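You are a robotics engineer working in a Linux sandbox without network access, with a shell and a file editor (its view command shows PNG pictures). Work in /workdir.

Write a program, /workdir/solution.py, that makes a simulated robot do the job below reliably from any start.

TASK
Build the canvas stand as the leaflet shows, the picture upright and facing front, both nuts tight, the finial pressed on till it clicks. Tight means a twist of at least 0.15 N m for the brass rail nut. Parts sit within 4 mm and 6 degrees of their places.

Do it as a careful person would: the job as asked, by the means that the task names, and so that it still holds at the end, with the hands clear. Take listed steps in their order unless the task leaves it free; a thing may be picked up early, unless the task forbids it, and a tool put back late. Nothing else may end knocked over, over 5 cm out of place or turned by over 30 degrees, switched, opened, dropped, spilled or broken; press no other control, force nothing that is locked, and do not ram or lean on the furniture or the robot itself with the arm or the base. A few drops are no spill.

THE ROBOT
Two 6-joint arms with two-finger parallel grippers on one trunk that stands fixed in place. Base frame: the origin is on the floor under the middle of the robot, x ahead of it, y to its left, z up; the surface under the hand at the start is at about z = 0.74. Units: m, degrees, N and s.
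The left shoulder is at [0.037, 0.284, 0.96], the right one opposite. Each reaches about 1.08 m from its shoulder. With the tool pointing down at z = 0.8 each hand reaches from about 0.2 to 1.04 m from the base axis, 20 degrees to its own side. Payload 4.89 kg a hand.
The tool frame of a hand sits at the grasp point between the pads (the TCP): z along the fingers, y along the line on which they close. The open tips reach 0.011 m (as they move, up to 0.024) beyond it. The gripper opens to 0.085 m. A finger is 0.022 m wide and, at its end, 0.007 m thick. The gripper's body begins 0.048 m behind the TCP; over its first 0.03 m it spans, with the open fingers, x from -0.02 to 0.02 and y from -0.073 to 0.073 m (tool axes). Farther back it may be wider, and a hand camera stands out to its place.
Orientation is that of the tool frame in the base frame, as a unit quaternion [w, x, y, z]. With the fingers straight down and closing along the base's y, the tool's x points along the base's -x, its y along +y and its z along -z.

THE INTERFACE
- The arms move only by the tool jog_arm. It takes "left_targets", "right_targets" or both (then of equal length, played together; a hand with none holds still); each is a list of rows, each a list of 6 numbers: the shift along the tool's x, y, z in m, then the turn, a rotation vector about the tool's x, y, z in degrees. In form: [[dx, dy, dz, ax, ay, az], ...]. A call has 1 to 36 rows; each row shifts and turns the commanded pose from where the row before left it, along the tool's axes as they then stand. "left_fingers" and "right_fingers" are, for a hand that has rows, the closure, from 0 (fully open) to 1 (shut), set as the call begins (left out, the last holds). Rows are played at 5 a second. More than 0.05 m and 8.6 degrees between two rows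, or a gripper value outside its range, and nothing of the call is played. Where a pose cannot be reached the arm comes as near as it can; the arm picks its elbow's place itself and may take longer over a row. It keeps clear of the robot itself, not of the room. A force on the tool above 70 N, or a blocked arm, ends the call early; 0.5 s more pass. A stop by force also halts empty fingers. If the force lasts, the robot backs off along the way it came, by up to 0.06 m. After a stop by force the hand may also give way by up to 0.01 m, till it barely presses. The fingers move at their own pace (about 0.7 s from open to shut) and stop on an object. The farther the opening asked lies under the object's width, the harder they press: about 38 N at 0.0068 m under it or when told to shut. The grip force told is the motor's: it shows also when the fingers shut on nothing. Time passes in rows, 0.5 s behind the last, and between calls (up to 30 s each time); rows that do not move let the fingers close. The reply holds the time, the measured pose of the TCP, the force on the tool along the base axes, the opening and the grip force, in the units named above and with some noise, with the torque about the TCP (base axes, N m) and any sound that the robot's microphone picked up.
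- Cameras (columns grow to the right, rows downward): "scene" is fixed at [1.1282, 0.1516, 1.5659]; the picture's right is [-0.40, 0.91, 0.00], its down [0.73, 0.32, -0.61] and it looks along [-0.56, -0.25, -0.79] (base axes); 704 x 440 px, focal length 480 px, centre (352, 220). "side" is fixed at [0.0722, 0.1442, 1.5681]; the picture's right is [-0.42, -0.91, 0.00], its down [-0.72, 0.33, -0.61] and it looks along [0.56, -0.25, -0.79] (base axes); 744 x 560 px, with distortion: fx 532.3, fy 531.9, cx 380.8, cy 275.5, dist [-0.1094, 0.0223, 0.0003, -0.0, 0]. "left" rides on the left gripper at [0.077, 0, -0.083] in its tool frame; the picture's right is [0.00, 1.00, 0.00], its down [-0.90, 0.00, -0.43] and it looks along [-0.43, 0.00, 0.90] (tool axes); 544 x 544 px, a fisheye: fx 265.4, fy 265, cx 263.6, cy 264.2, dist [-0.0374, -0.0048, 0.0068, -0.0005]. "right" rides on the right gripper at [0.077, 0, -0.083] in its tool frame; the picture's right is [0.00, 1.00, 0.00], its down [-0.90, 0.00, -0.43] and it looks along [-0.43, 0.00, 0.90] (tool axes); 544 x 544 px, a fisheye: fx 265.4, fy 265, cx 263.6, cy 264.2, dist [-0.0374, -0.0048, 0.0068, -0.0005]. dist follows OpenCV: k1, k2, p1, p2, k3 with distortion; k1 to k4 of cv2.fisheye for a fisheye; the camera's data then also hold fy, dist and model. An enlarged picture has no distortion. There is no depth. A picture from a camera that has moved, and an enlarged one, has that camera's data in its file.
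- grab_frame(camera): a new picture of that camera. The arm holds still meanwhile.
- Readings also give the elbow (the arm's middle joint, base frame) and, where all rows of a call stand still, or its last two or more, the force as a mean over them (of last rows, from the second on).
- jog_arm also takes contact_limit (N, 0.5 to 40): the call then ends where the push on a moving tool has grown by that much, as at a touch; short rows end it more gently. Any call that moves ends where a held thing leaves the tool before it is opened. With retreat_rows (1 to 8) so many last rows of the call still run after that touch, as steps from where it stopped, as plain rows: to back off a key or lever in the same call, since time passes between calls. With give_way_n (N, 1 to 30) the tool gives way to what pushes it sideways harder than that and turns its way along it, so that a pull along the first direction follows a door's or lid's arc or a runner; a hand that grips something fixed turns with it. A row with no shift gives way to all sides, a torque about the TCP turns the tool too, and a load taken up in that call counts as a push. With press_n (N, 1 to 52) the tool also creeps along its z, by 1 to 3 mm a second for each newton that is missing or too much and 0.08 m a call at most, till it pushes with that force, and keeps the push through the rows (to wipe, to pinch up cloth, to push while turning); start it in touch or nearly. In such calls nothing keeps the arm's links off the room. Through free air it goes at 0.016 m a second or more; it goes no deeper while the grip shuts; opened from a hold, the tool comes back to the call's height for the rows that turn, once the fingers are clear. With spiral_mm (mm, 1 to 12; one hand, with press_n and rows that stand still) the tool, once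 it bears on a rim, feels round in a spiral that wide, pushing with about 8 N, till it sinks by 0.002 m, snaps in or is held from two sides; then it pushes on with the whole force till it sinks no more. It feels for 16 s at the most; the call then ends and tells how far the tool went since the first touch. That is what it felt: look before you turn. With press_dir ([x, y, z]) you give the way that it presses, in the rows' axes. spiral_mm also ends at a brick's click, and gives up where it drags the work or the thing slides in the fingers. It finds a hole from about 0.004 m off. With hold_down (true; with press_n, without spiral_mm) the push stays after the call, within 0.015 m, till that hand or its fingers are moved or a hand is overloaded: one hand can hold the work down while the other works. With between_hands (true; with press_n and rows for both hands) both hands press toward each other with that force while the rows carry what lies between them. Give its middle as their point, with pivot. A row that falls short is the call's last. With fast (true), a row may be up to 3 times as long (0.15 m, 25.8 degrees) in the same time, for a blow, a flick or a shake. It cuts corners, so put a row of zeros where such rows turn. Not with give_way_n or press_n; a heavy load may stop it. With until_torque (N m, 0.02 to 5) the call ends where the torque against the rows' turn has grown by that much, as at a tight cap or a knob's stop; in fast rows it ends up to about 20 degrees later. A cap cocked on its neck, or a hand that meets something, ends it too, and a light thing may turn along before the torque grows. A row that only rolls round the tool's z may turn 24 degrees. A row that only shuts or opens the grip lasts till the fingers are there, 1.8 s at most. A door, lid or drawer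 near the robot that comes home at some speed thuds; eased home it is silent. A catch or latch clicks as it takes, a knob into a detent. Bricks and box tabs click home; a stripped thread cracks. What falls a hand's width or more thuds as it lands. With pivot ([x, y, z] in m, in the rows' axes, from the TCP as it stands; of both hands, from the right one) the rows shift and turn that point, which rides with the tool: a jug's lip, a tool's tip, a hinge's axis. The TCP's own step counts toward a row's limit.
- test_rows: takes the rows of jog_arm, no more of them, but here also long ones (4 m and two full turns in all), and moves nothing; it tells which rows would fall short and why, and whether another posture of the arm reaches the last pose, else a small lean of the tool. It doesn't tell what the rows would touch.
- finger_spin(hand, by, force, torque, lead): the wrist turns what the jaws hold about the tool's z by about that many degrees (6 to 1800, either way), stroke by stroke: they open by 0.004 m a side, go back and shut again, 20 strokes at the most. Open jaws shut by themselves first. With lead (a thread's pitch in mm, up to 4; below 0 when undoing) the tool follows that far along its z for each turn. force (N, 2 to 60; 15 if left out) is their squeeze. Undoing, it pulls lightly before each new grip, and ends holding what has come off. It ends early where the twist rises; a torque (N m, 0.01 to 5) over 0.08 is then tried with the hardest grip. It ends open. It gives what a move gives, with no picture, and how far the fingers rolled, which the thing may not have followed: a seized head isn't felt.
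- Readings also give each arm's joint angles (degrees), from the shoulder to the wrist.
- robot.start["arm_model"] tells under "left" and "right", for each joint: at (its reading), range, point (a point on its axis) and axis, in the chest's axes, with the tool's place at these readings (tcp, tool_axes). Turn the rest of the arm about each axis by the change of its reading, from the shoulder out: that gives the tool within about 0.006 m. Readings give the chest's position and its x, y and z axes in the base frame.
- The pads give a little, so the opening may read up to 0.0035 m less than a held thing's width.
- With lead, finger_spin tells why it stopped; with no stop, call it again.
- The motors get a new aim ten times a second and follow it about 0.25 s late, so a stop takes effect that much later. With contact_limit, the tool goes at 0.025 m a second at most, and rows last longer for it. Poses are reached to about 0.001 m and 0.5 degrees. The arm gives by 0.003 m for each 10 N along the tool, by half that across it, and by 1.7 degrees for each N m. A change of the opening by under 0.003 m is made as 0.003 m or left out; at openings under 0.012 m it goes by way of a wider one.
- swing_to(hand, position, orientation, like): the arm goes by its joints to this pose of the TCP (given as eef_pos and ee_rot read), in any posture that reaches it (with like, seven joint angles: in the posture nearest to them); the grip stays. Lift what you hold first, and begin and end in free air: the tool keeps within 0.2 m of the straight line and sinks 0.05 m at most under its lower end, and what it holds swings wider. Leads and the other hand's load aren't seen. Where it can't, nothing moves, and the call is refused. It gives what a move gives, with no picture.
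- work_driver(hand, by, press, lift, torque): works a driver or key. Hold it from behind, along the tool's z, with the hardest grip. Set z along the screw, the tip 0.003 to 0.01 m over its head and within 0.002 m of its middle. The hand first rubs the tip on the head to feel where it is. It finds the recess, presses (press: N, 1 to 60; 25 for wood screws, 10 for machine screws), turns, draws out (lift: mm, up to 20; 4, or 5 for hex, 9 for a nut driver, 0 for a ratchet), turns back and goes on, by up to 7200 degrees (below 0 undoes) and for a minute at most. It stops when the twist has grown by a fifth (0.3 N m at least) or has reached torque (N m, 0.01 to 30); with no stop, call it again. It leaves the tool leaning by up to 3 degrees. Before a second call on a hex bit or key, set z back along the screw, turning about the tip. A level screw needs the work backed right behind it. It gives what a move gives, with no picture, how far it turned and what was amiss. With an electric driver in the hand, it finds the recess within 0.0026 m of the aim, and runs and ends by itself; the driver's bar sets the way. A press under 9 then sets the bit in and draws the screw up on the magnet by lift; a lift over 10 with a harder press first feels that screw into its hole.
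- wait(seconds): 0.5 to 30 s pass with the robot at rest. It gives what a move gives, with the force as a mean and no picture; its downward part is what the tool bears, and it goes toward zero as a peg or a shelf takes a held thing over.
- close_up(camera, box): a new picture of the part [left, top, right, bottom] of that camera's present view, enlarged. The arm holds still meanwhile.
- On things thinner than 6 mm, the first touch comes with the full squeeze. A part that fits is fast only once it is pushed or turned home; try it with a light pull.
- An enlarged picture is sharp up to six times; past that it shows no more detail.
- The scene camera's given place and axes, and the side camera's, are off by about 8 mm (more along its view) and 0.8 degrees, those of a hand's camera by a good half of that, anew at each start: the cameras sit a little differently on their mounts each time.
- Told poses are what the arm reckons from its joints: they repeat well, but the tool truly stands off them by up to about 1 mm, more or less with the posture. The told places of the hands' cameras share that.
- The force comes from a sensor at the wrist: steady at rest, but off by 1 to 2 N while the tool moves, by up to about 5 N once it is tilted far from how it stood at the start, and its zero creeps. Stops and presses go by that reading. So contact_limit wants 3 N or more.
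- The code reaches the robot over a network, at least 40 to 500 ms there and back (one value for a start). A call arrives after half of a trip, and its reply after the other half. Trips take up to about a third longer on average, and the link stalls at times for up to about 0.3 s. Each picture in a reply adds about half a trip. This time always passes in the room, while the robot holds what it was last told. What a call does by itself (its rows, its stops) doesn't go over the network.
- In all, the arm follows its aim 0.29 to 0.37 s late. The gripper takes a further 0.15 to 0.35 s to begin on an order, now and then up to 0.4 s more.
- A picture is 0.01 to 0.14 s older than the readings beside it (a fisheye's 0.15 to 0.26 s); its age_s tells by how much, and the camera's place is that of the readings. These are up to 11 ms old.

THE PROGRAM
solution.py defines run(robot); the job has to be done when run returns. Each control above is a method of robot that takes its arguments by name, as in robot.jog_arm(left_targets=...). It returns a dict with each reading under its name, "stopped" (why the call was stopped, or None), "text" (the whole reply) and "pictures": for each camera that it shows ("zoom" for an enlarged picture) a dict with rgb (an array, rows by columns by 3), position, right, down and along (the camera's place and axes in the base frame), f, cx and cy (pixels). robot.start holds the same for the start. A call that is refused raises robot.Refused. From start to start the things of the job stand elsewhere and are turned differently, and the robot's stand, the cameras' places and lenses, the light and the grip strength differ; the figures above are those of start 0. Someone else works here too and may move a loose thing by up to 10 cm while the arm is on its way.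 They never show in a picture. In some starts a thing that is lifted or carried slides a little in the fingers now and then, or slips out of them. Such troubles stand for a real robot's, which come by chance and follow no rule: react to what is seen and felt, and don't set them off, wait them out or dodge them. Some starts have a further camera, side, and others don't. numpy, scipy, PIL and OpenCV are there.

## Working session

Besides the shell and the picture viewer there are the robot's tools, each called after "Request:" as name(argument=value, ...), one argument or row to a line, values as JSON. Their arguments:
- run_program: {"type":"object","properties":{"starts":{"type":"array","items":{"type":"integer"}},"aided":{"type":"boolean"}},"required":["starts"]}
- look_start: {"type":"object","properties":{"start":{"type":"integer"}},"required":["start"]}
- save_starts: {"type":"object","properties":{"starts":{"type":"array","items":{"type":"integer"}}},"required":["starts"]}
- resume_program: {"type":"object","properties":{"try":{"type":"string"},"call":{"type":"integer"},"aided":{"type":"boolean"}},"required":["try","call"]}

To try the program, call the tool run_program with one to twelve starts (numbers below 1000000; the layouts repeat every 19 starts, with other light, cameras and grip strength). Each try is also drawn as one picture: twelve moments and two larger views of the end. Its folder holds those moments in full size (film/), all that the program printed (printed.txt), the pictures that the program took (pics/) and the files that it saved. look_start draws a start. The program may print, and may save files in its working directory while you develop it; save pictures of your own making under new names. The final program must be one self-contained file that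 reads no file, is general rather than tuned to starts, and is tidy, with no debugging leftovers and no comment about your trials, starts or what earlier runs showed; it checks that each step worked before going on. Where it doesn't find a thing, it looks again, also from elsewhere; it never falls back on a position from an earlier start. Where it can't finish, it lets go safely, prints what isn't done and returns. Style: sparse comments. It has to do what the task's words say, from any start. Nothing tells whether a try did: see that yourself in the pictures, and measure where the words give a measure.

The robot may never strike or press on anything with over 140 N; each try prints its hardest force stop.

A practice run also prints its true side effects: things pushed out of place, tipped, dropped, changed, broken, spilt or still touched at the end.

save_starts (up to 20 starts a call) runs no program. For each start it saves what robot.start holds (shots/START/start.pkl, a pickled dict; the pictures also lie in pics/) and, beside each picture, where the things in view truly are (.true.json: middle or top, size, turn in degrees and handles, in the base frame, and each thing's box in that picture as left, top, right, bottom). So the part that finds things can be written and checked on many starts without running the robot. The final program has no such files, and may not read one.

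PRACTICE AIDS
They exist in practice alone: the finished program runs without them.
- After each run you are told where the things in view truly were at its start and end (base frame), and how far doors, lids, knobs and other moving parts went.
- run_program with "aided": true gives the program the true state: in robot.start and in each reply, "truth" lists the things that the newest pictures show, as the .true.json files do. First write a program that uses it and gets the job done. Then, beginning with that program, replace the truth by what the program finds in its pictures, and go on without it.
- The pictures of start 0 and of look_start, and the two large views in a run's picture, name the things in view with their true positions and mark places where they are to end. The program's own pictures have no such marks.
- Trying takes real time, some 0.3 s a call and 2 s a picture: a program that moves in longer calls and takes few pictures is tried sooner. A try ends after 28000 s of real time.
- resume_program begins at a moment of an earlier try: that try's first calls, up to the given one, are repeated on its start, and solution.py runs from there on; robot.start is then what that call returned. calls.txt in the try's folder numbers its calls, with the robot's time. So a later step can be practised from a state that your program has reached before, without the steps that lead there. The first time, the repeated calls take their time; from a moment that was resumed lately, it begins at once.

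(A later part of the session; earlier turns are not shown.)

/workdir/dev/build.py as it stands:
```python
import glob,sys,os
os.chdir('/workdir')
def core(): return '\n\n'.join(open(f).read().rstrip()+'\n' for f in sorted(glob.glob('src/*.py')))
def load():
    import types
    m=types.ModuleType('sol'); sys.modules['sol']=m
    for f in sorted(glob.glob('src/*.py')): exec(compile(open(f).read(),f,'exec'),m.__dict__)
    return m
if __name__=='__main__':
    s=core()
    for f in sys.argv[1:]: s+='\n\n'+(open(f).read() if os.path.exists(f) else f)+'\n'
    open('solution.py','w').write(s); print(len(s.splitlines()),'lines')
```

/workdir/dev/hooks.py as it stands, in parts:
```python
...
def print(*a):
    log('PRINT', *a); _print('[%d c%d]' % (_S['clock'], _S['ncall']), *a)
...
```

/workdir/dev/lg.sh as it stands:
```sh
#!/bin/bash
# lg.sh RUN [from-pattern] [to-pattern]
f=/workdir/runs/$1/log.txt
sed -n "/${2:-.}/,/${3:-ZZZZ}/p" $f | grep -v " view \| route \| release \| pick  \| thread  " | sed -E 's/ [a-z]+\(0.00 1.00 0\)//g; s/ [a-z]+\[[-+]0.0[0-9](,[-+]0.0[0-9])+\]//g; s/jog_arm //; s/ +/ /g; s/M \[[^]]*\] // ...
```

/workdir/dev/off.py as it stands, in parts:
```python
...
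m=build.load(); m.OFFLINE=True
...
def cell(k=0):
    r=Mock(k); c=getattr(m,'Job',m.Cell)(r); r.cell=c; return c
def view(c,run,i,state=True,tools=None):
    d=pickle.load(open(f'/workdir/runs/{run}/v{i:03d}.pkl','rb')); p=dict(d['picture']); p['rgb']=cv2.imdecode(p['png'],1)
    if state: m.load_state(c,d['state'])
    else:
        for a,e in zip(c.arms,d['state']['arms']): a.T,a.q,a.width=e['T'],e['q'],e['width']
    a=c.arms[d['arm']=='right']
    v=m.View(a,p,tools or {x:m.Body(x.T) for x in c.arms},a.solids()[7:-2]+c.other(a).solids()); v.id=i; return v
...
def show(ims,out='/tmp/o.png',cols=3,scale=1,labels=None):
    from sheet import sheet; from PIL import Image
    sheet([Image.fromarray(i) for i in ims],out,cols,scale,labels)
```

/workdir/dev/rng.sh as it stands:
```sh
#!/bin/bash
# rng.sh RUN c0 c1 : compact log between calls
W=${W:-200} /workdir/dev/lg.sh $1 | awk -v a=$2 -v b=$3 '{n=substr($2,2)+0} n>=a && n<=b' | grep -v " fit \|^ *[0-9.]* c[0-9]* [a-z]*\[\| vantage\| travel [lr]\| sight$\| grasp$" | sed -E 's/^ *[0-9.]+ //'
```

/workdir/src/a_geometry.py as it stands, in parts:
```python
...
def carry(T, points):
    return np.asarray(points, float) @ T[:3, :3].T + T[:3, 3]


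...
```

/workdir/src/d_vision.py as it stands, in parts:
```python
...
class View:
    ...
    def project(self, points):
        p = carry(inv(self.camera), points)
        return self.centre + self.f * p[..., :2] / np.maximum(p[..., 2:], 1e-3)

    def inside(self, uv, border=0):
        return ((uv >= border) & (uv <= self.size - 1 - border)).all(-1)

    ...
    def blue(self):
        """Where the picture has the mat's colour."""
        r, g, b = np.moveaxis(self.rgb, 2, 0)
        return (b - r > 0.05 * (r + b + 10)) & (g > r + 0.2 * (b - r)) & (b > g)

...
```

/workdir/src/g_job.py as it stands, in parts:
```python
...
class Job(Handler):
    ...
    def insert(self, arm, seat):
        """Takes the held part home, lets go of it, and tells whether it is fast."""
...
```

View /tmp/o.png

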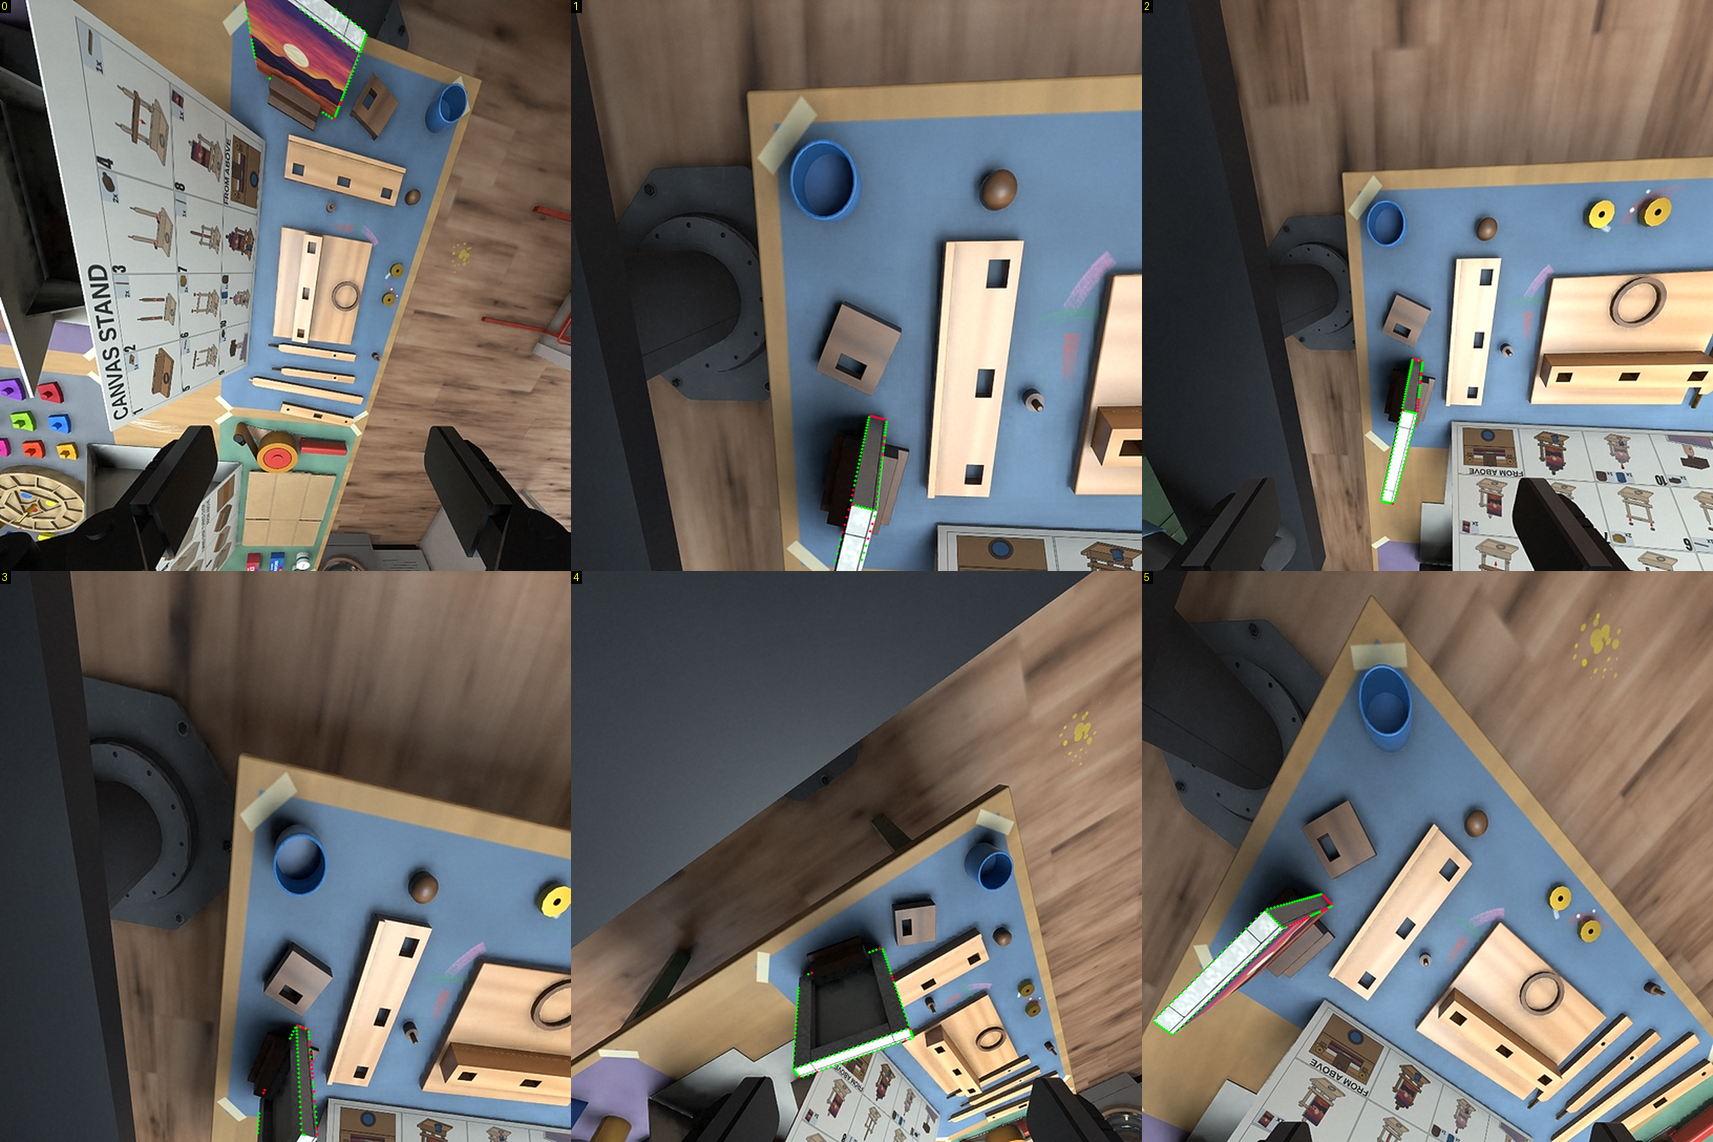

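```bash
cd /workdir; for r in runs/021_* runs/022_*; do grep -n "left the tool" $r/log.txt | while read l; do n=${l%%:*}; echo "== $r"; head -$n $r/log.txt | grep ' plan \| regrip ' | tail -1 | cut -c1-170; sed -n "$((n-8)),${n}p" $r/log.txt | grep jog_arm | tail -2 | cut -c1-210; tail -n +$n $r/log.txt | grep -m2 ' locate \| find_on_seat ' | cut -c1-170; done; done
```

```text
== runs/021_start100
 362.2 c166 plan peg left cost 1.8 w 15 at [14.3 14.3 -1.8] z [ 0.1  0.2 -1. ] cam [-0.3 -0.9 -0.3] skew 0 stop False 0.3s
 379.5 c174    jog_arm l 5 d [-14.2  -0.3 -53.1]  -> [733.4 -94.3 822.1] F [ 0.  -0.2  0.2] M [0.04, -0.01, 0.01] w 14.4/23 
 381.0 c175    jog_arm l 29 d [153.  -39.7  54.2]  -> [720.5 -98.  865.6] F [0.7 0.  1. ] M [-0.02, 0.1, 0.05] w 8.5/0 heard: thud stopped in row 5 (left hand): the held thing left the tool; the commanded pose 
 394.7 c182 locate peg [63, 64] (0.70 0.62 80) [ 698.9 -201.1  746.7] [-0.0, -0.0, 1.0] [ 1.  0. -0.] 0.7s
 427.5 c199 locate peg [68, 69] (0.69 0.56 72) [739.5 -77.4 746.8] [-0.0, -0.0, 1.0] [ 1.  0. -0.] 0.7s
== runs/021_start100
 394.7 c182 plan peg left cost 4.7 w 15 at [19.2 -0.  26. ] z [-0.2 -0.6 -0.7] cam [-0.3 -0.7  0.7] skew 0 stop [735.2 -93.8 746.9] 5.4s
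 414.4 c191    jog_arm l 5 d [-96.4   3.4 -89.2]  -> [741.9 -68.  820.9] F [ 0.9 -0.4  0.9] M [0.14, -0.05, -0.11] w 14.4/22 
 416.5 c193    jog_arm l 9 d [-30.   -1.3  33.3] {'contact_limit': 5} -> [741.8 -69.2 789.4] F [ 0.7 -0.2  1.3] M [0.15, -0.05, -0.1] w 7.6/0 stopped in row 7 (left hand): the held thing left the tool; the comm
 427.5 c199 locate peg [68, 69] (0.69 0.56 72) [739.5 -77.4 746.8] [-0.0, -0.0, 1.0] [ 1.  0. -0.] 0.7s
 467.3 c227 find_on_seat peg True seat->part [-0.93 -1.53 -0.73 -2.52  1.79  0.18] holds True 0.1s
== runs/021_start100
1037.7 c374 plan mast left cost 0.6 w 22 at [  0.  -22.5 242.6] z [-0.5 -0.2 -0.9] cam [-0.8 -0.3  0.5] skew 0 stop False 0.3s
1050.7 c381    jog_arm l 1 d [0 0 0] {'left_fingers': 0.8245614035087719} -> [513.   -8.7 769.9] F [ 1.  -0.1  1.3] M [0.03, -0.08, -0.04] w 22.0/29 
1052.3 c382    jog_arm l 5 d [ 27.9  -0.1 -47.4]  -> [512.8  -8.4 824.3] F [0.3 0.1 0.9] M [-0.02, -0.11, 0.0] w 15.1/0 stopped in row 5 (left hand): the held thing left the tool; the commanded pose is now the 
1067.5 c389 locate mast [135, 136] (0.63 0.53 132) [429.  -45.8 746.1] [-0.39, 0.92, -0.0] [-0.  1.  0.] 4.0s
1137.4 c428 find_on_seat mast True seat->part [-0.04 -0.03  0.91 -0.03 -0.17 -0.34] holds True 0.3s
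== runs/021_start96
 680.9 c323 plan nut left cost 3.3 w 26 at [ 0.  0. 28.] z [ 0.  0. -1.] cam [0.7 0.7 0. ] skew 0 stop [ 465.4 -210.5  740.2] 14.5s
 710.7 c330    jog_arm l 1 d [0 0 0] {'left_fingers': 0.7742690058479532} -> [599.1 -21.  768.6] F [0.2 0.  0.3] M [-0.04, 0.04, 0.0] w 24.9/17 
 712.2 c331    jog_arm l 5 d [ -0.    0.1 -55. ]  -> [598.6 -20.3 822.4] F [ 0.5  0.1 -0.6] M [-0.03, 0.08, -0.03] w 18.5/0 stopped in row 5 (left hand): the held thing left the tool; the commanded pose is now 
 725.6 c338 locate nut [117, 118] (0.87 0.92 86) [599.1 -20.6 747.7] [1.0, 0.0, 0.0] [-0. -0.  1.] 0.9s
== runs/021_start99
 375.4 c180 plan ledge right cost 0.8 w 6 at [  0.  -37.8  41.1] z [ 0. -0. -1.] cam [ 0.1 -1.   0. ] skew 0 stop False 0.1s
 395.8 c189    jog_arm l 23 d [ 479.2  507.1 -536.4]  -> [ 527.4  584.3 1247.1] F [-0.3  0.4 -0.3] M [-0.06, -0.05, -0.02] w 23.6/0 
 398.2 c190    jog_arm r 21 d [ -89.6 -184.5 -208. ]  -> [ 349.9 -146.4 1029.4] F [-0.3  0.3  0.4] M [-0.05, -0.09, 0.0] w 0.0/30 heard: thud stopped in row 8 (right hand): the held thing left the tool; the com
 407.6 c196 locate ledge [72, 73] (0.94 0.87 517) [ 384.2 -132.7  751.7] [0.03, -1.0, 0.0] [-0. -0.  1.] 1.5s
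 407.6 c196 locate finial [72, 73] (0.55 0.42 48) [450.7 -33.7 751.4] [-0.0, 0.0, 1.0] [1. 0. 0.] 0.6s
== runs/022_start104
 229.2 c94 plan peg left cost 4.5 w 15 at [ 9.6 16.6 26. ] z [-0.4 -0.6 -0.7] cam [ 0.3  0.6 -0.7] skew 0 stop [765.2  -4.8 746.7] 8.4s
 259.3 c103    jog_arm l 27 d [-124.1   33.9  -28.1]  -> [773.   20.6 821.7] F [-2.2 -3.4 -1.3] M [0.18, -0.24, 0.03] w 14.7/26 
 262.6 c105    jog_arm l 10 d [-31.    0.3  33.8] {'contact_limit': 5} -> [772.1  20.8 777.1] F [-1.6 -2.4  1.5] M [0.18, -0.23, 0.01] w 8.0/0 stopped in row 10 (left hand): the held thing left the tool; the co
 276.1 c111 locate peg [43, 44] (0.79 0.76 81) [779.4   7.4 746.8] [-0.0, -0.0, 1.0] [ 1. -0. -0.] 1.1s
 328.1 c139 find_on_seat peg True seat->part [ 0.78 -1.   -0.42 -3.3  -0.68 -0.  ] holds True 0.1s
== runs/022_start107
 500.7 c246 plan nut right cost 1.5 w 26 at [ 0.  0. 28.] z [-0. -0. -1.] cam [-0.5  0.9  0. ] skew 0 stop False 0.3s
 519.1 c255    jog_arm r 5 d [  0.1  -0.2 -55. ]  -> [473.2  74.3 822.2] F [ 0.3  0.4 -0.5] M [-0.07, 0.02, -0.01] w 24.8/21 
 520.9 c256    jog_arm r 28 d [ -31.6 -116.4 -219.8]  -> [526.5  35.4 873. ] F [0.2 0.2 0.1] M [-0.03, 0.03, -0.01] w 19.2/0 stopped in row 5 (right hand): the held thing left the tool; the commanded pose is no
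 540.9 c264 locate nut [98, 99] (0.80 0.86 90) [503.1  52.6 746.9] [-1.0, -0.0, -0.0] [ 0. -0. -1.] 1.3s
 811.6 c311 find_on_seat nut True seat->part [-0.03 -0.28 -0.04  0.61  0.26  0.  ] holds True 0.2s
== runs/022_start108
 561.2 c272 plan nut right cost 3.3 w 26 at [ 0.  0. 28.] z [-0.  0. -1.] cam [0.3 1.  0. ] skew 0 stop False 0.3s
 586.1 c281    jog_arm r 5 d [ -0.3  -0.3 -55. ]  -> [611.9 156.9 823.5] F [-0.2  0.1 -0.3] M [-0.04, -0.03, -0.01] w 25.2/15 
 589.2 c282    jog_arm r 21 d [-172.8  -33.3 -215.4]  -> [714.7   5.3 995.1] F [0.  1.3 0.1] M [-0.22, 0.02, 0.01] w 18.7/0 heard: thud stopped in row 12 (right hand): the held thing left the tool; the commande
 602.1 c289 locate nut [103, 104] (0.20 0.14 13) [637.4 140.6 752.3] [0.0, 0.0, 1.0] [ 1. -0.  0.] 1.7s
 623.0 c297 locate nut [105, 106, 107, 108] (0.38 0.40 15) [1009.2  156.7  752.3] [-0.0, 0.0, 1.0] [ 1.  0. -0.] 2.9s
== runs/022_start108
 897.5 c394 plan nut right cost 1.3 w 26 at [ 0.  0. 28.] z [ 0. -0. -1.] cam [ 0.6 -0.8  0. ] skew 0 stop False 0.2s
 925.3 c403    jog_arm r 5 d [  0.1  -0.1 -55. ]  -> [452.7 -17.9 823.1] F [ 0.1  0.1 -0.1] M [-0.03, -0.01, -0.02] w 26.5/18 
 928.0 c404    jog_arm r 24 d [ -15.9 -276.6 -205.2]  -> [543.5 -14.  972.8] F [-0.4  1.1  0. ] M [-0.16, -0.06, -0.01] w 19.7/0 heard: thud stopped in row 9 (right hand): the held thing left the tool; the comm
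 937.4 c410 locate nut [155, 156] (0.92 0.99 92) [502.6 -13.6 747.4] [1.0, -0.0, 0.0] [-0. -0.  1.] 0.7s
 937.4 c410 locate nut [155, 156] (0.51 0.25 39) [536.7  16.6 752.4] [-0.0, -0.0, 1.0] [ 1. -0.  0.] 1.9s
== runs/022_start115
 212.2 c85 plan upright left cost 3.6 w 18 at [  0.   21.6 107.3] z [-0.  -0.5 -0.9] cam [ 0.   0.9 -0.5] skew 0 stop [773.2  16.7 746.8] 4.6s
 227.2 c92    jog_arm l 1 d [0 0 0] {'left_fingers': 0.8713450292397661} -> [ 847.8 -145.4  769.1] F [-0.7  1.8 -0.3] M [-0.21, -0.1, 0.05] w 18.0/19 
 228.8 c93    jog_arm l 5 d [-27.9  -0.  -47.4]  -> [ 847.4 -145.4  824.6] F [-0.6  2.3  0. ] M [-0.3, -0.09, -0.02] w 8.4/0 stopped in row 5 (left hand): the held thing left the tool; the commanded pose is now
 240.7 c100 locate upright [36, 37] (0.90 0.93 156) [ 827.4 -145.7  748.8] [0.0, 0.0, 1.0] [1. 0. 0.] 1.9s
 289.3 c121 locate upright [42, 43] (0.19 0.15 42) [397.2  60.  748.9] [0.0, 0.0, 1.0] [ 1.  0. -0.] 3.8s
== runs/022_start120
 334.1 c137 plan peg left cost 4.4 w 15 at [13.6 13.6 26. ] z [-0.5 -0.5 -0.7] cam [ 0.5  0.5 -0.7] skew 0 stop [830.7  98.6 746.7] 3.5s
 356.1 c145    jog_arm l 5 d [-40.2  -0.1 -37.5]  -> [711.6 124.  821.7] F [ 2.   1.3 -1.9] M [-0.23, 0.28, -0.07] w 14.9/22 
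 359.6 c146    jog_arm l 31 d [-50.8  27.2 -41.2]  -> [767.6 123.3 813.4] F [ 0.8  1.8 -1.5] M [-0.24, 0.12, -0.01] w 7.9/0 stopped in row 13 (left hand): the held thing left the tool; the commanded pose is now
 373.9 c154 locate peg [57, 58] (0.70 0.65 80) [750.5 121.9 746.7] [-0.0, -0.0, 1.0] [ 1.  0. -0.] 1.0s
 426.8 c182 find_on_seat peg True seat->part [-0.11 -1.13 -0.38 -2.53 -1.2  -0.  ] holds True 0.1s
== runs/022_start120
 509.6 c218 plan rail left cost 6.8 w 28 at [77.4  0.  28.2] z [-0.1 -0.5 -0.9] cam [-0.1 -0.9  0.5] skew 8 stop [804.4  11.7 739.6] 12.6s
 540.4 c225    jog_arm l 1 d [0 0 0] {'left_fingers': 0.7543859649122807} -> [969.4  91.6 771.3] F [0.4 1.6 2.7] M [-0.24, 0.08, -0.02] w 28.8/26 
 542.7 c226    jog_arm l 5 d [ 27.3  -7.8 -47.1]  -> [969.6  91.5 825.2] F [ 1.1  2.5 -0.5] M [-0.26, 0.07, -0.12] w 19.2/0 stopped in row 5 (left hand): the held thing left the tool; the commanded pose is now 
 553.7 c233 locate rail [87, 88] (0.97 0.99 252) [968.7  24.7 747.2] [0.09, 1.0, -0.0] [-0. -0.  1.] 2.0s
 647.7 c276 find_on_seat rail True seat->part [-0.06  0.74  0.05 -0.87 -0.12  0.23] holds True 0.2s
== runs/022_start129
 393.1 c163 plan peg right cost 1.7 w 15 at [14.3 14.3 -1.8] z [-0.2  0.1 -1. ] cam [ 0.9 -0.4 -0.3] skew 0 stop False 0.3s
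 417.6 c172    jog_arm r 5 d [-14.1  -0.  -53.2]  -> [751.1 -45.1 820.9] F [-1.   1.   0.8] M [-0.15, -0.17, 0.03] w 14.4/24 
 419.8 c173    jog_arm r 36 d [ 96.8  79.7 101.3]  -> [707.4 -53.3 839.9] F [-1.3  1.9  1. ] M [-0.24, -0.21, 0.1] w 8.0/0 stopped in row 7 (right hand): the held thing left the tool; the commanded pose is now 
 433.6 c180 locate peg [64, 65] (0.70 0.53 74) [ 746.9 -119.8  746.3] [0.0, -0.0, 1.0] [1. 0. 0.] 0.9s
 505.7 c227 find_on_seat peg True seat->part [-0.18 -1.22  0.27 -3.08  0.91  0.  ] holds True 0.1s
== runs/022_start129
1080.7 c352 plan mast left cost 2.2 w 22 at [  0.  -22.3 221. ] z [-0.  -0.3 -1. ] cam [ 0.   1.  -0.3] skew 0 stop False 0.3s
1095.5 c359    jog_arm l 1 d [0 0 0] {'left_fingers': 0.8245614035087719} -> [ 802.1 -169.6  768.1] F [0.3 0.6 0.5] M [-0.05, 0.07, -0.01] w 22.0/30 
1097.5 c360    jog_arm l 5 d [-14.3   0.1 -53.1]  -> [ 801.6 -169.6  823.2] F [-0.2  0.5 -0.2] M [-0.08, -0.01, 0.01] w 13.2/0 stopped in row 5 (left hand): the held thing left the tool; the commanded pose is n
1112.8 c368 locate mast [130, 131] (0.84 0.71 160) [ 803.8 -102.2  745.4] [1.0, -0.08, -0.0] [0. 1. 0.] 3.3s
1182.8 c407 find_on_seat mast True seat->part [ 0.03 -0.23  1.55 -0.1   0.1  -0.22] holds True 0.3s
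```

```bash
cd /workdir; W=220 dev/rng.sh 022_start115 85 122
```

```text
c85 refit 56 views [32, 33] upright(0.86 0.71 151) by [ 0.1 0.1 -0. -0.7 -0.1 -0.4]
c85 find_on_seat upright True seat->part [-0.15 -0.03 0.72 -0.72 -0.14 -0.4 ] holds True
c85 == MARK 1 call 85
c85 plan upright left cost 3.6 w 18 at [ 0. 21.6 107.3] z [-0. -0.5 -0.9] cam [ 0. 0.9 -0.5] skew 0 stop [773.2 16.7 746.8]
c86 l 1 d [0 0 0] {'left_fingers': 0.69} -> [ 736.5 -137.2 923.6] F [-1.7 2.7 0.4] w 26.1/0 
c87 l 6 d [ 89.4 109.7 47.5] -> [ 848.6 -110.1 828.6] F [-1.2 1.6 -0.2] w 26.1/0 
c88 refit 58 views [34] upright(0.89 0.88 85) by [ 1.1 0.3 1.3 -0.1 0. 0. ]
c89 l 10 d [-0.6 0.7 41.3] {'lim': 8} -> [ 848.2 -131.6 794. ] F [-0.9 1.6 0.5] w 26.1/0 
c90 refit 59 views [35] upright(0.88 0.79 71) by [-0.1 -0.2 -0.1 0. -0. 0. ]
c91 l 8 d [ 0.8 -0. 28.1] {'lim': 5} -> [ 848. -145.3 769.5] F [-0.4 1.2 -0.2] w 26.1/0 
c92 l 1 d [0 0 0] {'left_fingers': 0.87} -> [ 847.8 -145.4 769.1] F [-0.7 1.8 -0.3] w 18.0/19 
c93 l 5 d [-27.9 -0. -47.4] -> [ 847.4 -145.4 824.6] F [-0.6 2.3 0. ] w 8.4/0 row 5 the held thing left the tool; the commanded pose is now the measured one
c94 wait r 1 d [0 0 0] {'seconds': 0.5} -> [ 581.1 -257.6 977.9] F [ 2.6 -1.7 -0.4] w 26.1/0 
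c94 PRINT Setback: the part left the fingers
c94 unload
c95 l 1 d [0 0 0] {'left_fingers': 0.69} -> [ 847.4 -145.4 824.7] F [-0.9 2.6 0.3] w 26.1/0 
c96 l 5 d [ -0. -0. -60.] -> [ 848. -114.6 875.4] F [-0.9 1.2 -0.2] w 26.1/0 
c97 l 7 d [ -32.9 -34.1 -155.9] -> [ 805.5 -72.3 1027.6] F [-0.8 0.8 0. ] w 26.1/0 
c99 l 7 d [-86.8 -4.9 9.2] -> [ 763.4 -150.3 1026.5] F [0. 0. 0.2] w 26.1/0 
c100 refit 63 views [36, 37] upright(0.53 0.32 98) by [ 0. -0. -0. -0. 0. -0.]
c100 refit 64 views [36, 37] upright(0.64 0.53 119) by [-0. -0. -0. -0. 0. 0.]
c100 refit 65 views [36, 37] upright(0.90 0.93 156) by [-0.7 -5. -0. 0. -0. 0. ]
c100 refit 66 views [36, 37] upright(0.43 0.41 83) by [0. 0. 0. 0. 0. 0.]
c100 locate upright [36, 37] (0.90 0.93 156) [ 827.4 -145.7 748.8] [0.0, 0.0, 1.0] [1. 0. 0.]
c100 refind
c100 recover
c100 plan upright left cost 4.6 w 14 at [19.5 0. 49. ] z [-0. -0.3 -1. ] cam [ 0.1 1. -0.3] skew 0 stop [390.7 56. 748.8]
c101 l 1 d [0 0 0] {'left_fingers': 0.74} -> [ 763.4 -149.7 1026.6] F [0.3 0.6 0.2] w 21.9/0 
c102 l 8 d [108.1 2.4 188. ] -> [837.9 -72.3 835.4] F [0. 0.6 0.3] w 21.9/0 
c103 refit 67 views [38] upright(0.87 0.87 83) by [-0.2 -0.5 0.8 -0.1 0. -0. ]
c104 l 10 d [-0.1 -0. 41.1] {'lim': 8} -> [836.4 -84. 795.6] F [-0.7 0.3 0.4] w 21.9/0 
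c105 refit 68 views [39] upright(0.88 0.87 75) by [ 0.3 -0.1 -0.1 0. -0. 0. ]
c106 l 7 d [-0.1 -0.6 27.5] {'lim': 5} -> [835. -90.7 769.5] F [-0.5 1.2 0.1] w 21.9/0 
c107 l 1 d [0 0 0] {'left_fingers': 0.91} -> [834.9 -90.6 769.5] F [-0.3 1.2 0.4] w 14.1/23 
c108 l 5 d [-14.6 0.2 -53. ] -> [834.9 -90.3 824.2] F [-1. 0.4 -0.6] w 14.1/22 
c109 l 17 d [ 308.9 -166.1 -57.7] -> [439.3 51.3 822.6] F [ 0.5 0. -0.7] w 14.1/23 
c110 refit 70 views [40] upright(0.87 0.48 62) by [ 0.1 0. 0.5 0. 0.8 -0. ]
c111 l 10 d [13.3 0.8 43.1] {'lim': 5} -> [438.3 50.9 778.3] F [ 0.2 0.4 -0.6] w 14.1/23 
c112 l 17 d [ 5.2 0.3 15.8] {'lim': 3.5} -> [438.4 51.1 769.3] F [0.8 0.4 0.6] w 14.1/22 row 11 TOUCH
c113 l 1 d [0 0 0] {'left_fingers': 0.74} -> [438.8 51. 768.9] F [0.2 0.3 0. ] w 21.6/0 heard: thud
c114 l 7 d [ -0. 0. -70.] -> [415.7 53.1 835.6] F [ 0.6 0.3 -0.2] w 21.6/0 
c114 set_down
c114 plan upright right cost 1.5 w 14 at [ 18.1 0. 169.5] z [-0.7 0.1 -0.7] cam [-0.7 0.1 0.7] skew 0 stop False
c115 r 1 d [0 0 0] {'right_fingers': 0.74} -> [ 581.1 -257.7 977.8] F [ 2.6 -3. 0.3] w 21.9/0 
c116 r 17 d [-77.5 202.2 302.4] -> [608.7 33.9 817.3] F [-1.4 1.9 0.7] w 21.9/0 
c117 refit 71 views [41] upright(0.34 0.31 33) by [ 0. 0. 0. 0. 0. -0.]
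c117 refit 72 views [41] upright(0.34 0.31 33) by [ 0. 0. 0. 0. 0. -0.]
c117 !! sight Missing the upright is not where it was
c117 !! grasp Missing the upright is not where it was
c117 PRINT Setback: the upright is not where it was
c117 unload
c118 l 9 d [ -57.3 125.8 -161.9] -> [457.8 214.4 984. ] F [-1. 1.1 0.2] w 21.6/0 
c120 r 11 d [ 134.3 80.8 -158.5] -> [ 549.3 86.7 1026.6] F [ 0.5 -0.5 -0.3] w 21.9/0 
c121 locate upright [42, 43] (0.19 0.15 42) [397.2 60. 748.9] [0.0, 0.0, 1.0] [ 1. 0. -0.]
c122 r 14 d [-281.6 -282. -119.4] -> [ 854.2 -183.2 1118. ] F [ 0.3 -0.6 0.5] w 21.9/0 
```

View /workdir/runs/022_start115/film.png

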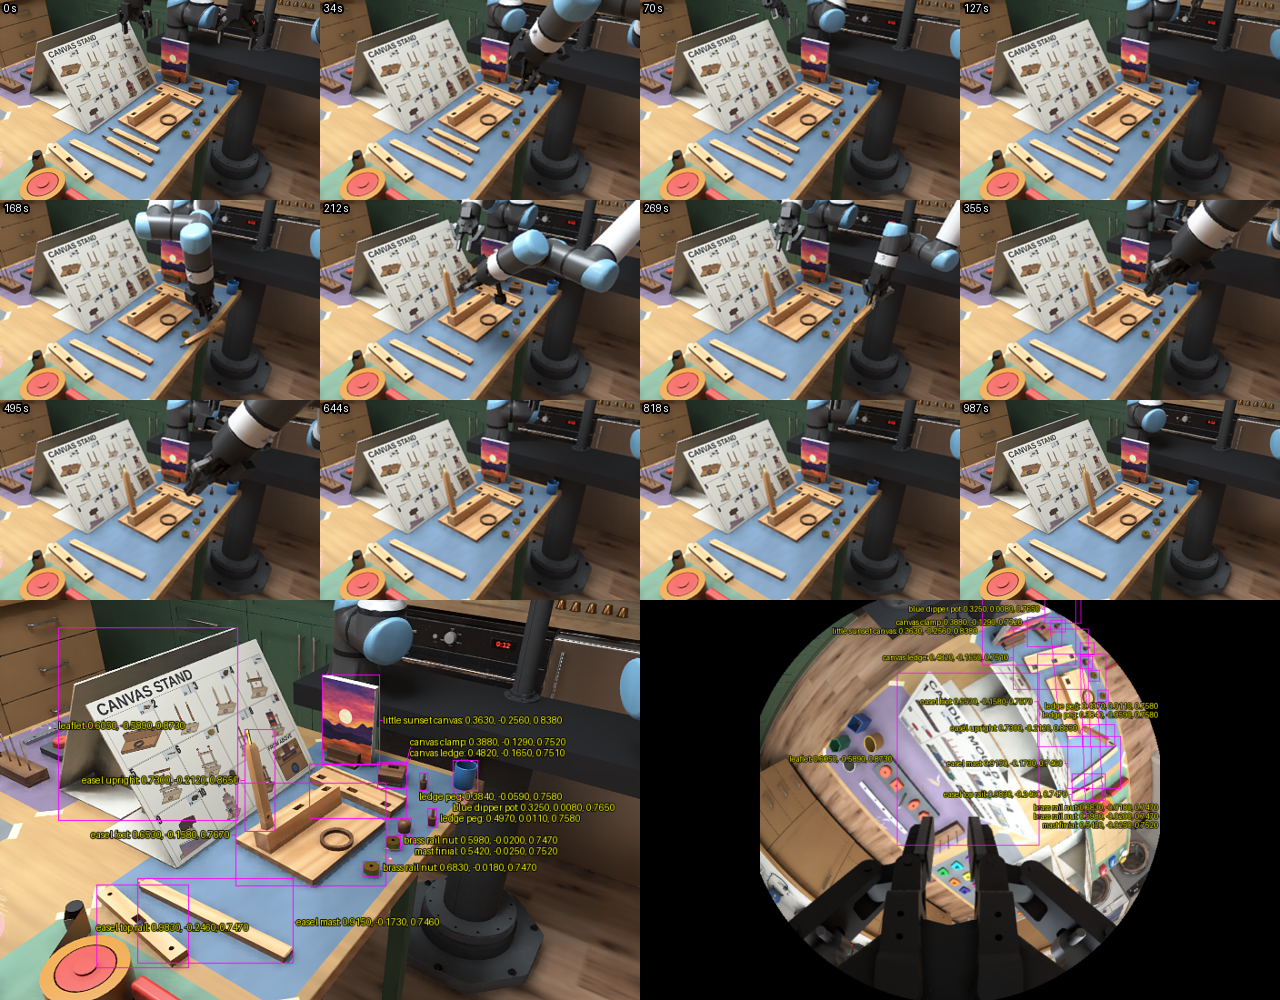

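```bash
cd /workdir; grep 'find_mat' runs/02[012]_*/log.txt | cut -c1-150; cat > /tmp/t5.py <<'E'
import sys; sys.path.insert(0,'/workdir/dev')
from off import *
m.log=lambda *a:None
ims=[]
for run in ('022_start115','022_start129','022_start108'):
    c=cell(0); view(c,run,13); v=view(c,run,1,False)
    im=v.raw.copy(); b=v.blue(); im2=im.copy(); im2[b]=(0,0,255)
    P=m.carry(c.table.T@c.mat.T,[(x*c.mat.half[0],y*c.mat.half[1],0) for x,y in((1,1),(1,-1),(-1,-1),(-1,1))])
    for i in (im,im2): cv2.polylines(i,[v.project(P).astype(np.int32)],True,(255,255,0),1); ims.append(i)
show(ims,cols=2,scale=0.9)
E
python3 /tmp/t5.py | tail
```

```text
runs/020_start20/log.txt:  83.5 c30 find_mat [ 632.6 -129.1   -0.4] [342.6 168.5   1. ] 0.0s
runs/020_start26/log.txt:  79.8 c29 find_mat [597.8  16.5  -0.3] [382.  156.9   1. ] 0.0s
runs/020_start31/log.txt:  76.0 c28 find_mat [540.  -38.   -0.6] [335.5 159.    1. ] 0.0s
runs/020_start33/log.txt:  77.0 c29 find_mat [639.6  19.8  -0.4] [334.8 166.7   1. ] 0.0s
runs/020_start36/log.txt:  72.1 c28 find_mat [590.2 -39.3   0. ] [335.  158.1   1. ] 0.0s
runs/020_start60/log.txt:  75.6 c28 find_mat [589.7  63.9  -0.2] [335.  161.1   1. ] 0.0s
runs/021_start100/log.txt:  69.8 c28 find_mat [ 540.8 -136.7   -0. ] [340.1 154.1   1. ] 0.0s
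runs/021_start101/log.txt:  70.9 c28 find_mat [642.2   9.   -0.4] [337.4 156.7   1. ] 0.0s
runs/021_start95/log.txt:  72.0 c28 find_mat [ 587.5 -135.1   -0.3] [332.5 161.5   1. ] 0.0s
runs/021_start96/log.txt:  68.7 c28 find_mat [ 634.9 -130.9   -0.3] [345.6 165.3   1. ] 0.0s
runs/021_start97/log.txt:  66.9 c28 find_mat [542.7 -90.5  -0.8] [337.5 155.5   1. ] 0.0s
runs/021_start99/log.txt:  69.0 c28 find_mat [ 542.4 -134.9   -0.4] [340.4 154.5   1. ] 0.0s
runs/022_start103/log.txt:  73.3 c30 find_mat [592.6 -42.5  -0.3] [337.6 157.6   1. ] 0.0s
runs/022_start104/log.txt:  78.8 c28 find_mat [589.6 -76.8   0. ] [335.  169.9   1. ] 0.0s
runs/022_start106/log.txt:  72.0 c29 find_mat [639.7 -80.6  -0.1] [339.6 166.9   1. ] 0.0s
runs/022_start107/log.txt:  69.8 c28 find_mat [542.3 -33.5  -0. ] [337.7 164.6   1. ] 0.0s
runs/022_start108/log.txt:  74.6 c28 find_mat [642.6  10.5  -0.1] [337.6 155.3   1. ] 0.0s
runs/022_start109/log.txt:  76.3 c29 find_mat [642.4  19.4  -0.1] [337.5 166.    1. ] 0.0s
runs/022_start111/log.txt:  69.6 c28 find_mat [642.5 -89.9  -0.3] [337.8 155.8   1. ] 0.0s
runs/022_start112/log.txt:  68.8 c28 find_mat [515.1 -37.1   0.1] [415.  160.5   1. ] 0.0s
runs/022_start113/log.txt:  85.2 c30 find_mat [614.7   9.4   0.8] [365.1 162.    1. ] 0.0s
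runs/022_start115/log.txt:  70.4 c28 find_mat [ 612.7 -116.2   -0. ] [367.5 181.5   1. ] 0.0s
runs/022_start120/log.txt:  79.5 c28 find_mat [639.5   9.4  -0.2] [334.9 156.8   1. ] 0.0s
runs/022_start129/log.txt:  76.2 c28 find_mat [540.2 -86.7  -0.2] [335.2 159.8   1. ] 0.0s
```

View /tmp/o.png

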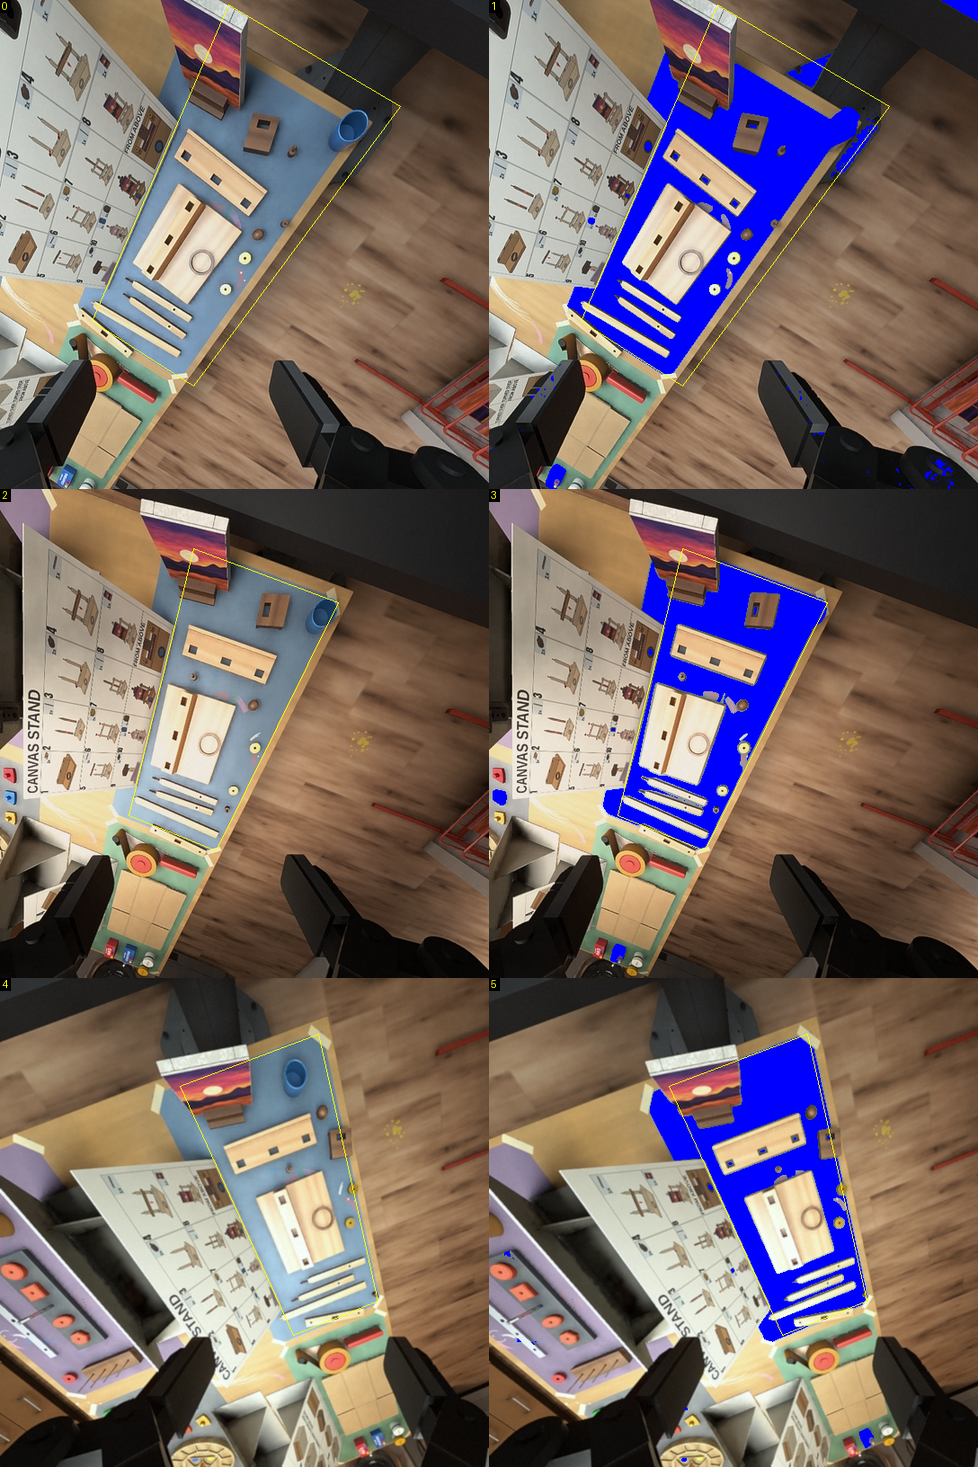

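```bash
cd /workdir; grep -n 'locate nut\|refind' runs/022_start108/log.txt | cut -c1-140 | head -20; cat > /tmp/t5.py <<'E'
import sys; sys.path.insert(0,'/workdir/dev')
from off import *
m.log=lambda *a:None
ims=[]
for run,ids,p in (('022_start107',(98,99),(503,54,747)),('022_start108',(103,104,105,106,107,108,109,110,111,112,113,114),(690,77,763))):
  for i in ids:
    c=cell(0); v=view(c,run,i)
    u=v.project(np.array(p,float))
    if v.inside(u,20):
        u=u.astype(int); im=np.pad(v.raw,((50,50),(50,50),(0,0)))[u[1]:u[1]+100,u[0]:u[0]+100]
        ims.append(cv2.resize(im,(360,360),interpolation=cv2.INTER_CUBIC)); print(run,i)
show(ims,cols=4)
E
python3 /tmp/t5.py | tail -12; W=200 dev/rng.sh 022_start111 335 350
```

```text
138:  90.9 c36 locate nut [12, 13, 14, 15] (0.92 0.95 140) [691.7 129.5 747.4] [1.0, -0.0, -0.0] [-0. -0.  1.] 0.8s
139:  90.9 c36 locate nut [12, 13, 14, 15] (0.91 0.95 105) [612.7 158.9 747.3] [1.0, 0.0, -0.0] [-0. -0.  1.] 0.8s
753: 602.1 c289 locate nut [103, 104] (0.20 0.14 13) [637.4 140.6 752.3] [0.0, 0.0, 1.0] [ 1. -0.  0.] 1.7s
776: 623.0 c297 locate nut [105, 106, 107, 108] (0.38 0.40 15) [1009.2  156.7  752.3] [-0.0, 0.0, 1.0] [ 1.  0. -0.] 2.9s
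777: 623.0 c297 locate nut [] (0.00 0.00 0) None None None 0.0s
794: 638.2 c303 locate nut [109, 110, 111] (0.33 0.33 14) [979.1 155.6 752.3] [0.0, 0.0, 1.0] [ 1. -0. -0.] 3.3s
795: 638.2 c303 locate nut [] (0.00 0.00 0) None None None 0.0s
822: 657.4 c311 locate nut [112, 113, 114, 115] (0.38 0.39 15) [319.5 174.8 752.3] [-0.0, 0.0, 1.0] [ 1.  0. -0.] 3.1s
823: 657.4 c311 locate nut [] (0.00 0.00 0) None None None 0.0s
849: 679.2 c319 locate nut [116, 117, 118, 119] (0.45 0.37 55) [1049.8  -96.7  752.2] [-0.0, 0.0, 1.0] [ 1. -0.  0.] 5.6s
850: 679.2 c319 locate nut [] (0.00 0.00 0) None None None 0.0s
851: 679.2 c319 refind  45.7s
873: 706.0 c327 locate nut [120, 121, 122, 123] (0.33 0.33 13) [1011.4  154.3  752.3] [-0.0, 0.0, 1.0] [ 1. -0.  0.] 2.7s
874: 706.0 c327 locate nut [] (0.00 0.00 0) None None None 0.0s
892: 720.7 c333 locate nut [124, 125, 126] (0.40 0.45 12) [1007.4  160.7  752.3] [-0.0, -0.0, 1.0] [ 1.  0. -0.] 3.3s
893: 720.7 c333 locate nut [] (0.00 0.00 0) None None None 0.0s
920: 740.2 c341 locate nut [127, 128, 129, 130] (0.38 0.39 15) [319.9 174.6 752.3] [0.0, -0.0, 1.0] [ 1. -0.  0.] 3.6s
921: 740.2 c341 locate nut [] (0.00 0.00 0) None None None 0.0s
949: 762.7 c349 locate nut [131, 132, 133, 134] (0.50 0.33 20) [263.1 237.9 752.3] [-0.0, -0.0, 1.0] [ 1.  0. -0.] 5.4s
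950: 762.7 c349 locate nut [] (0.00 0.00 0) None None None 0.0s
022_start107 99
022_start108 103
022_start108 104
022_start108 105
022_start108 106
022_start108 107
022_start108 109
022_start108 110
022_start108 111
022_start108 112
022_start108 113
022_start108 114
c335 measure True seat->part [-0.39 -2.74 32.57 0.55 -0.48 0.39] slid [-0.7 -0.1 0.1 0. 0.2 -0. ] foot [ 625.5 -126.1 -0.3]
c336 l 4 d [0.2 3. 9.6] {'lim': 7} -> [ 548. -205.4 1008.1] F [-0.3 0.5 0.2] w 26.6/20 
c338 measure True seat->part [ 0.95 -0.72 23.91 -0.01 0.44 0.03] slid [-1. -0. 0.4 0.1 0.3 0. ] foot [ 625.3 -126.4 -0.1]
c338 approach
c339 l 5 d [1.2 0.4 8.9] {'lim': 7} -> [ 548.9 -205.3 999. ] F [ 0. -0.3 0.1] w 26.6/20 
c341 measure True seat->part [-0.95 0.82 14.93 -0.38 -0.56 -0.21] slid [-1.1 -0.1 0.7 0.1 0.3 0. ] foot [ 625.3 -126.8 0.2]
c342 l 2 d [-1.4 -0.6 2. ] -> [ 548. -204. 997.4] F [-0.3 -0.2 -0.1] w 26.6/20 
c343 l 9 d [-0.1 0.1 8.1] {'lim': 4} -> [ 547.4 -202.9 991.4] F [-0.4 -0.1 0.3] w 26.6/20 row 9 TOUCH
c343 !! travel NoWay no free way for the right arm
c343 !! screw NoWay no free way for the right arm
c343 PRINT Setback: no free way for the right arm
c344 l 7 d [ 0.2 -0.2 -26. ] {'lim': 15} -> [ 547.5 -207.8 1016.6] F [-0.2 0.5 -0.8] w 26.6/19 
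c345 l 36 d [106.4 59.4 149.5] -> [605. 12.5 885.9] F [ 0.2 0.1 -0.6] w 26.6/20 
c346 l 4 d [ 0.4 8.1 64.7] -> [597.4 15.4 820.9] F [ 0.3 0.3 -0.3] w 26.6/20 
c347 refit 164 views [122] nut(0.77 0.30 34) by [-0. -0. 0.1 -0. -0.3 -0. ]
c348 l 9 d [-1.3 0.4 43.8] {'lim': 5} -> [597.5 15.5 776.6] F [ 0.1 -0.2 -0.3] w 26.6/20 
c349 l 16 d [ 0.1 0.2 15.6] {'lim': 3.5} -> [597.5 15.1 768.3] F [0. 0.3 0.3] w 26.6/20 row 12 TOUCH
c350 l 1 d [0 0 0] {'left_fingers': 0.59} -> [597.5 15.1 768.3] F [0. 0.2 0.2] w 34.0/0 
```

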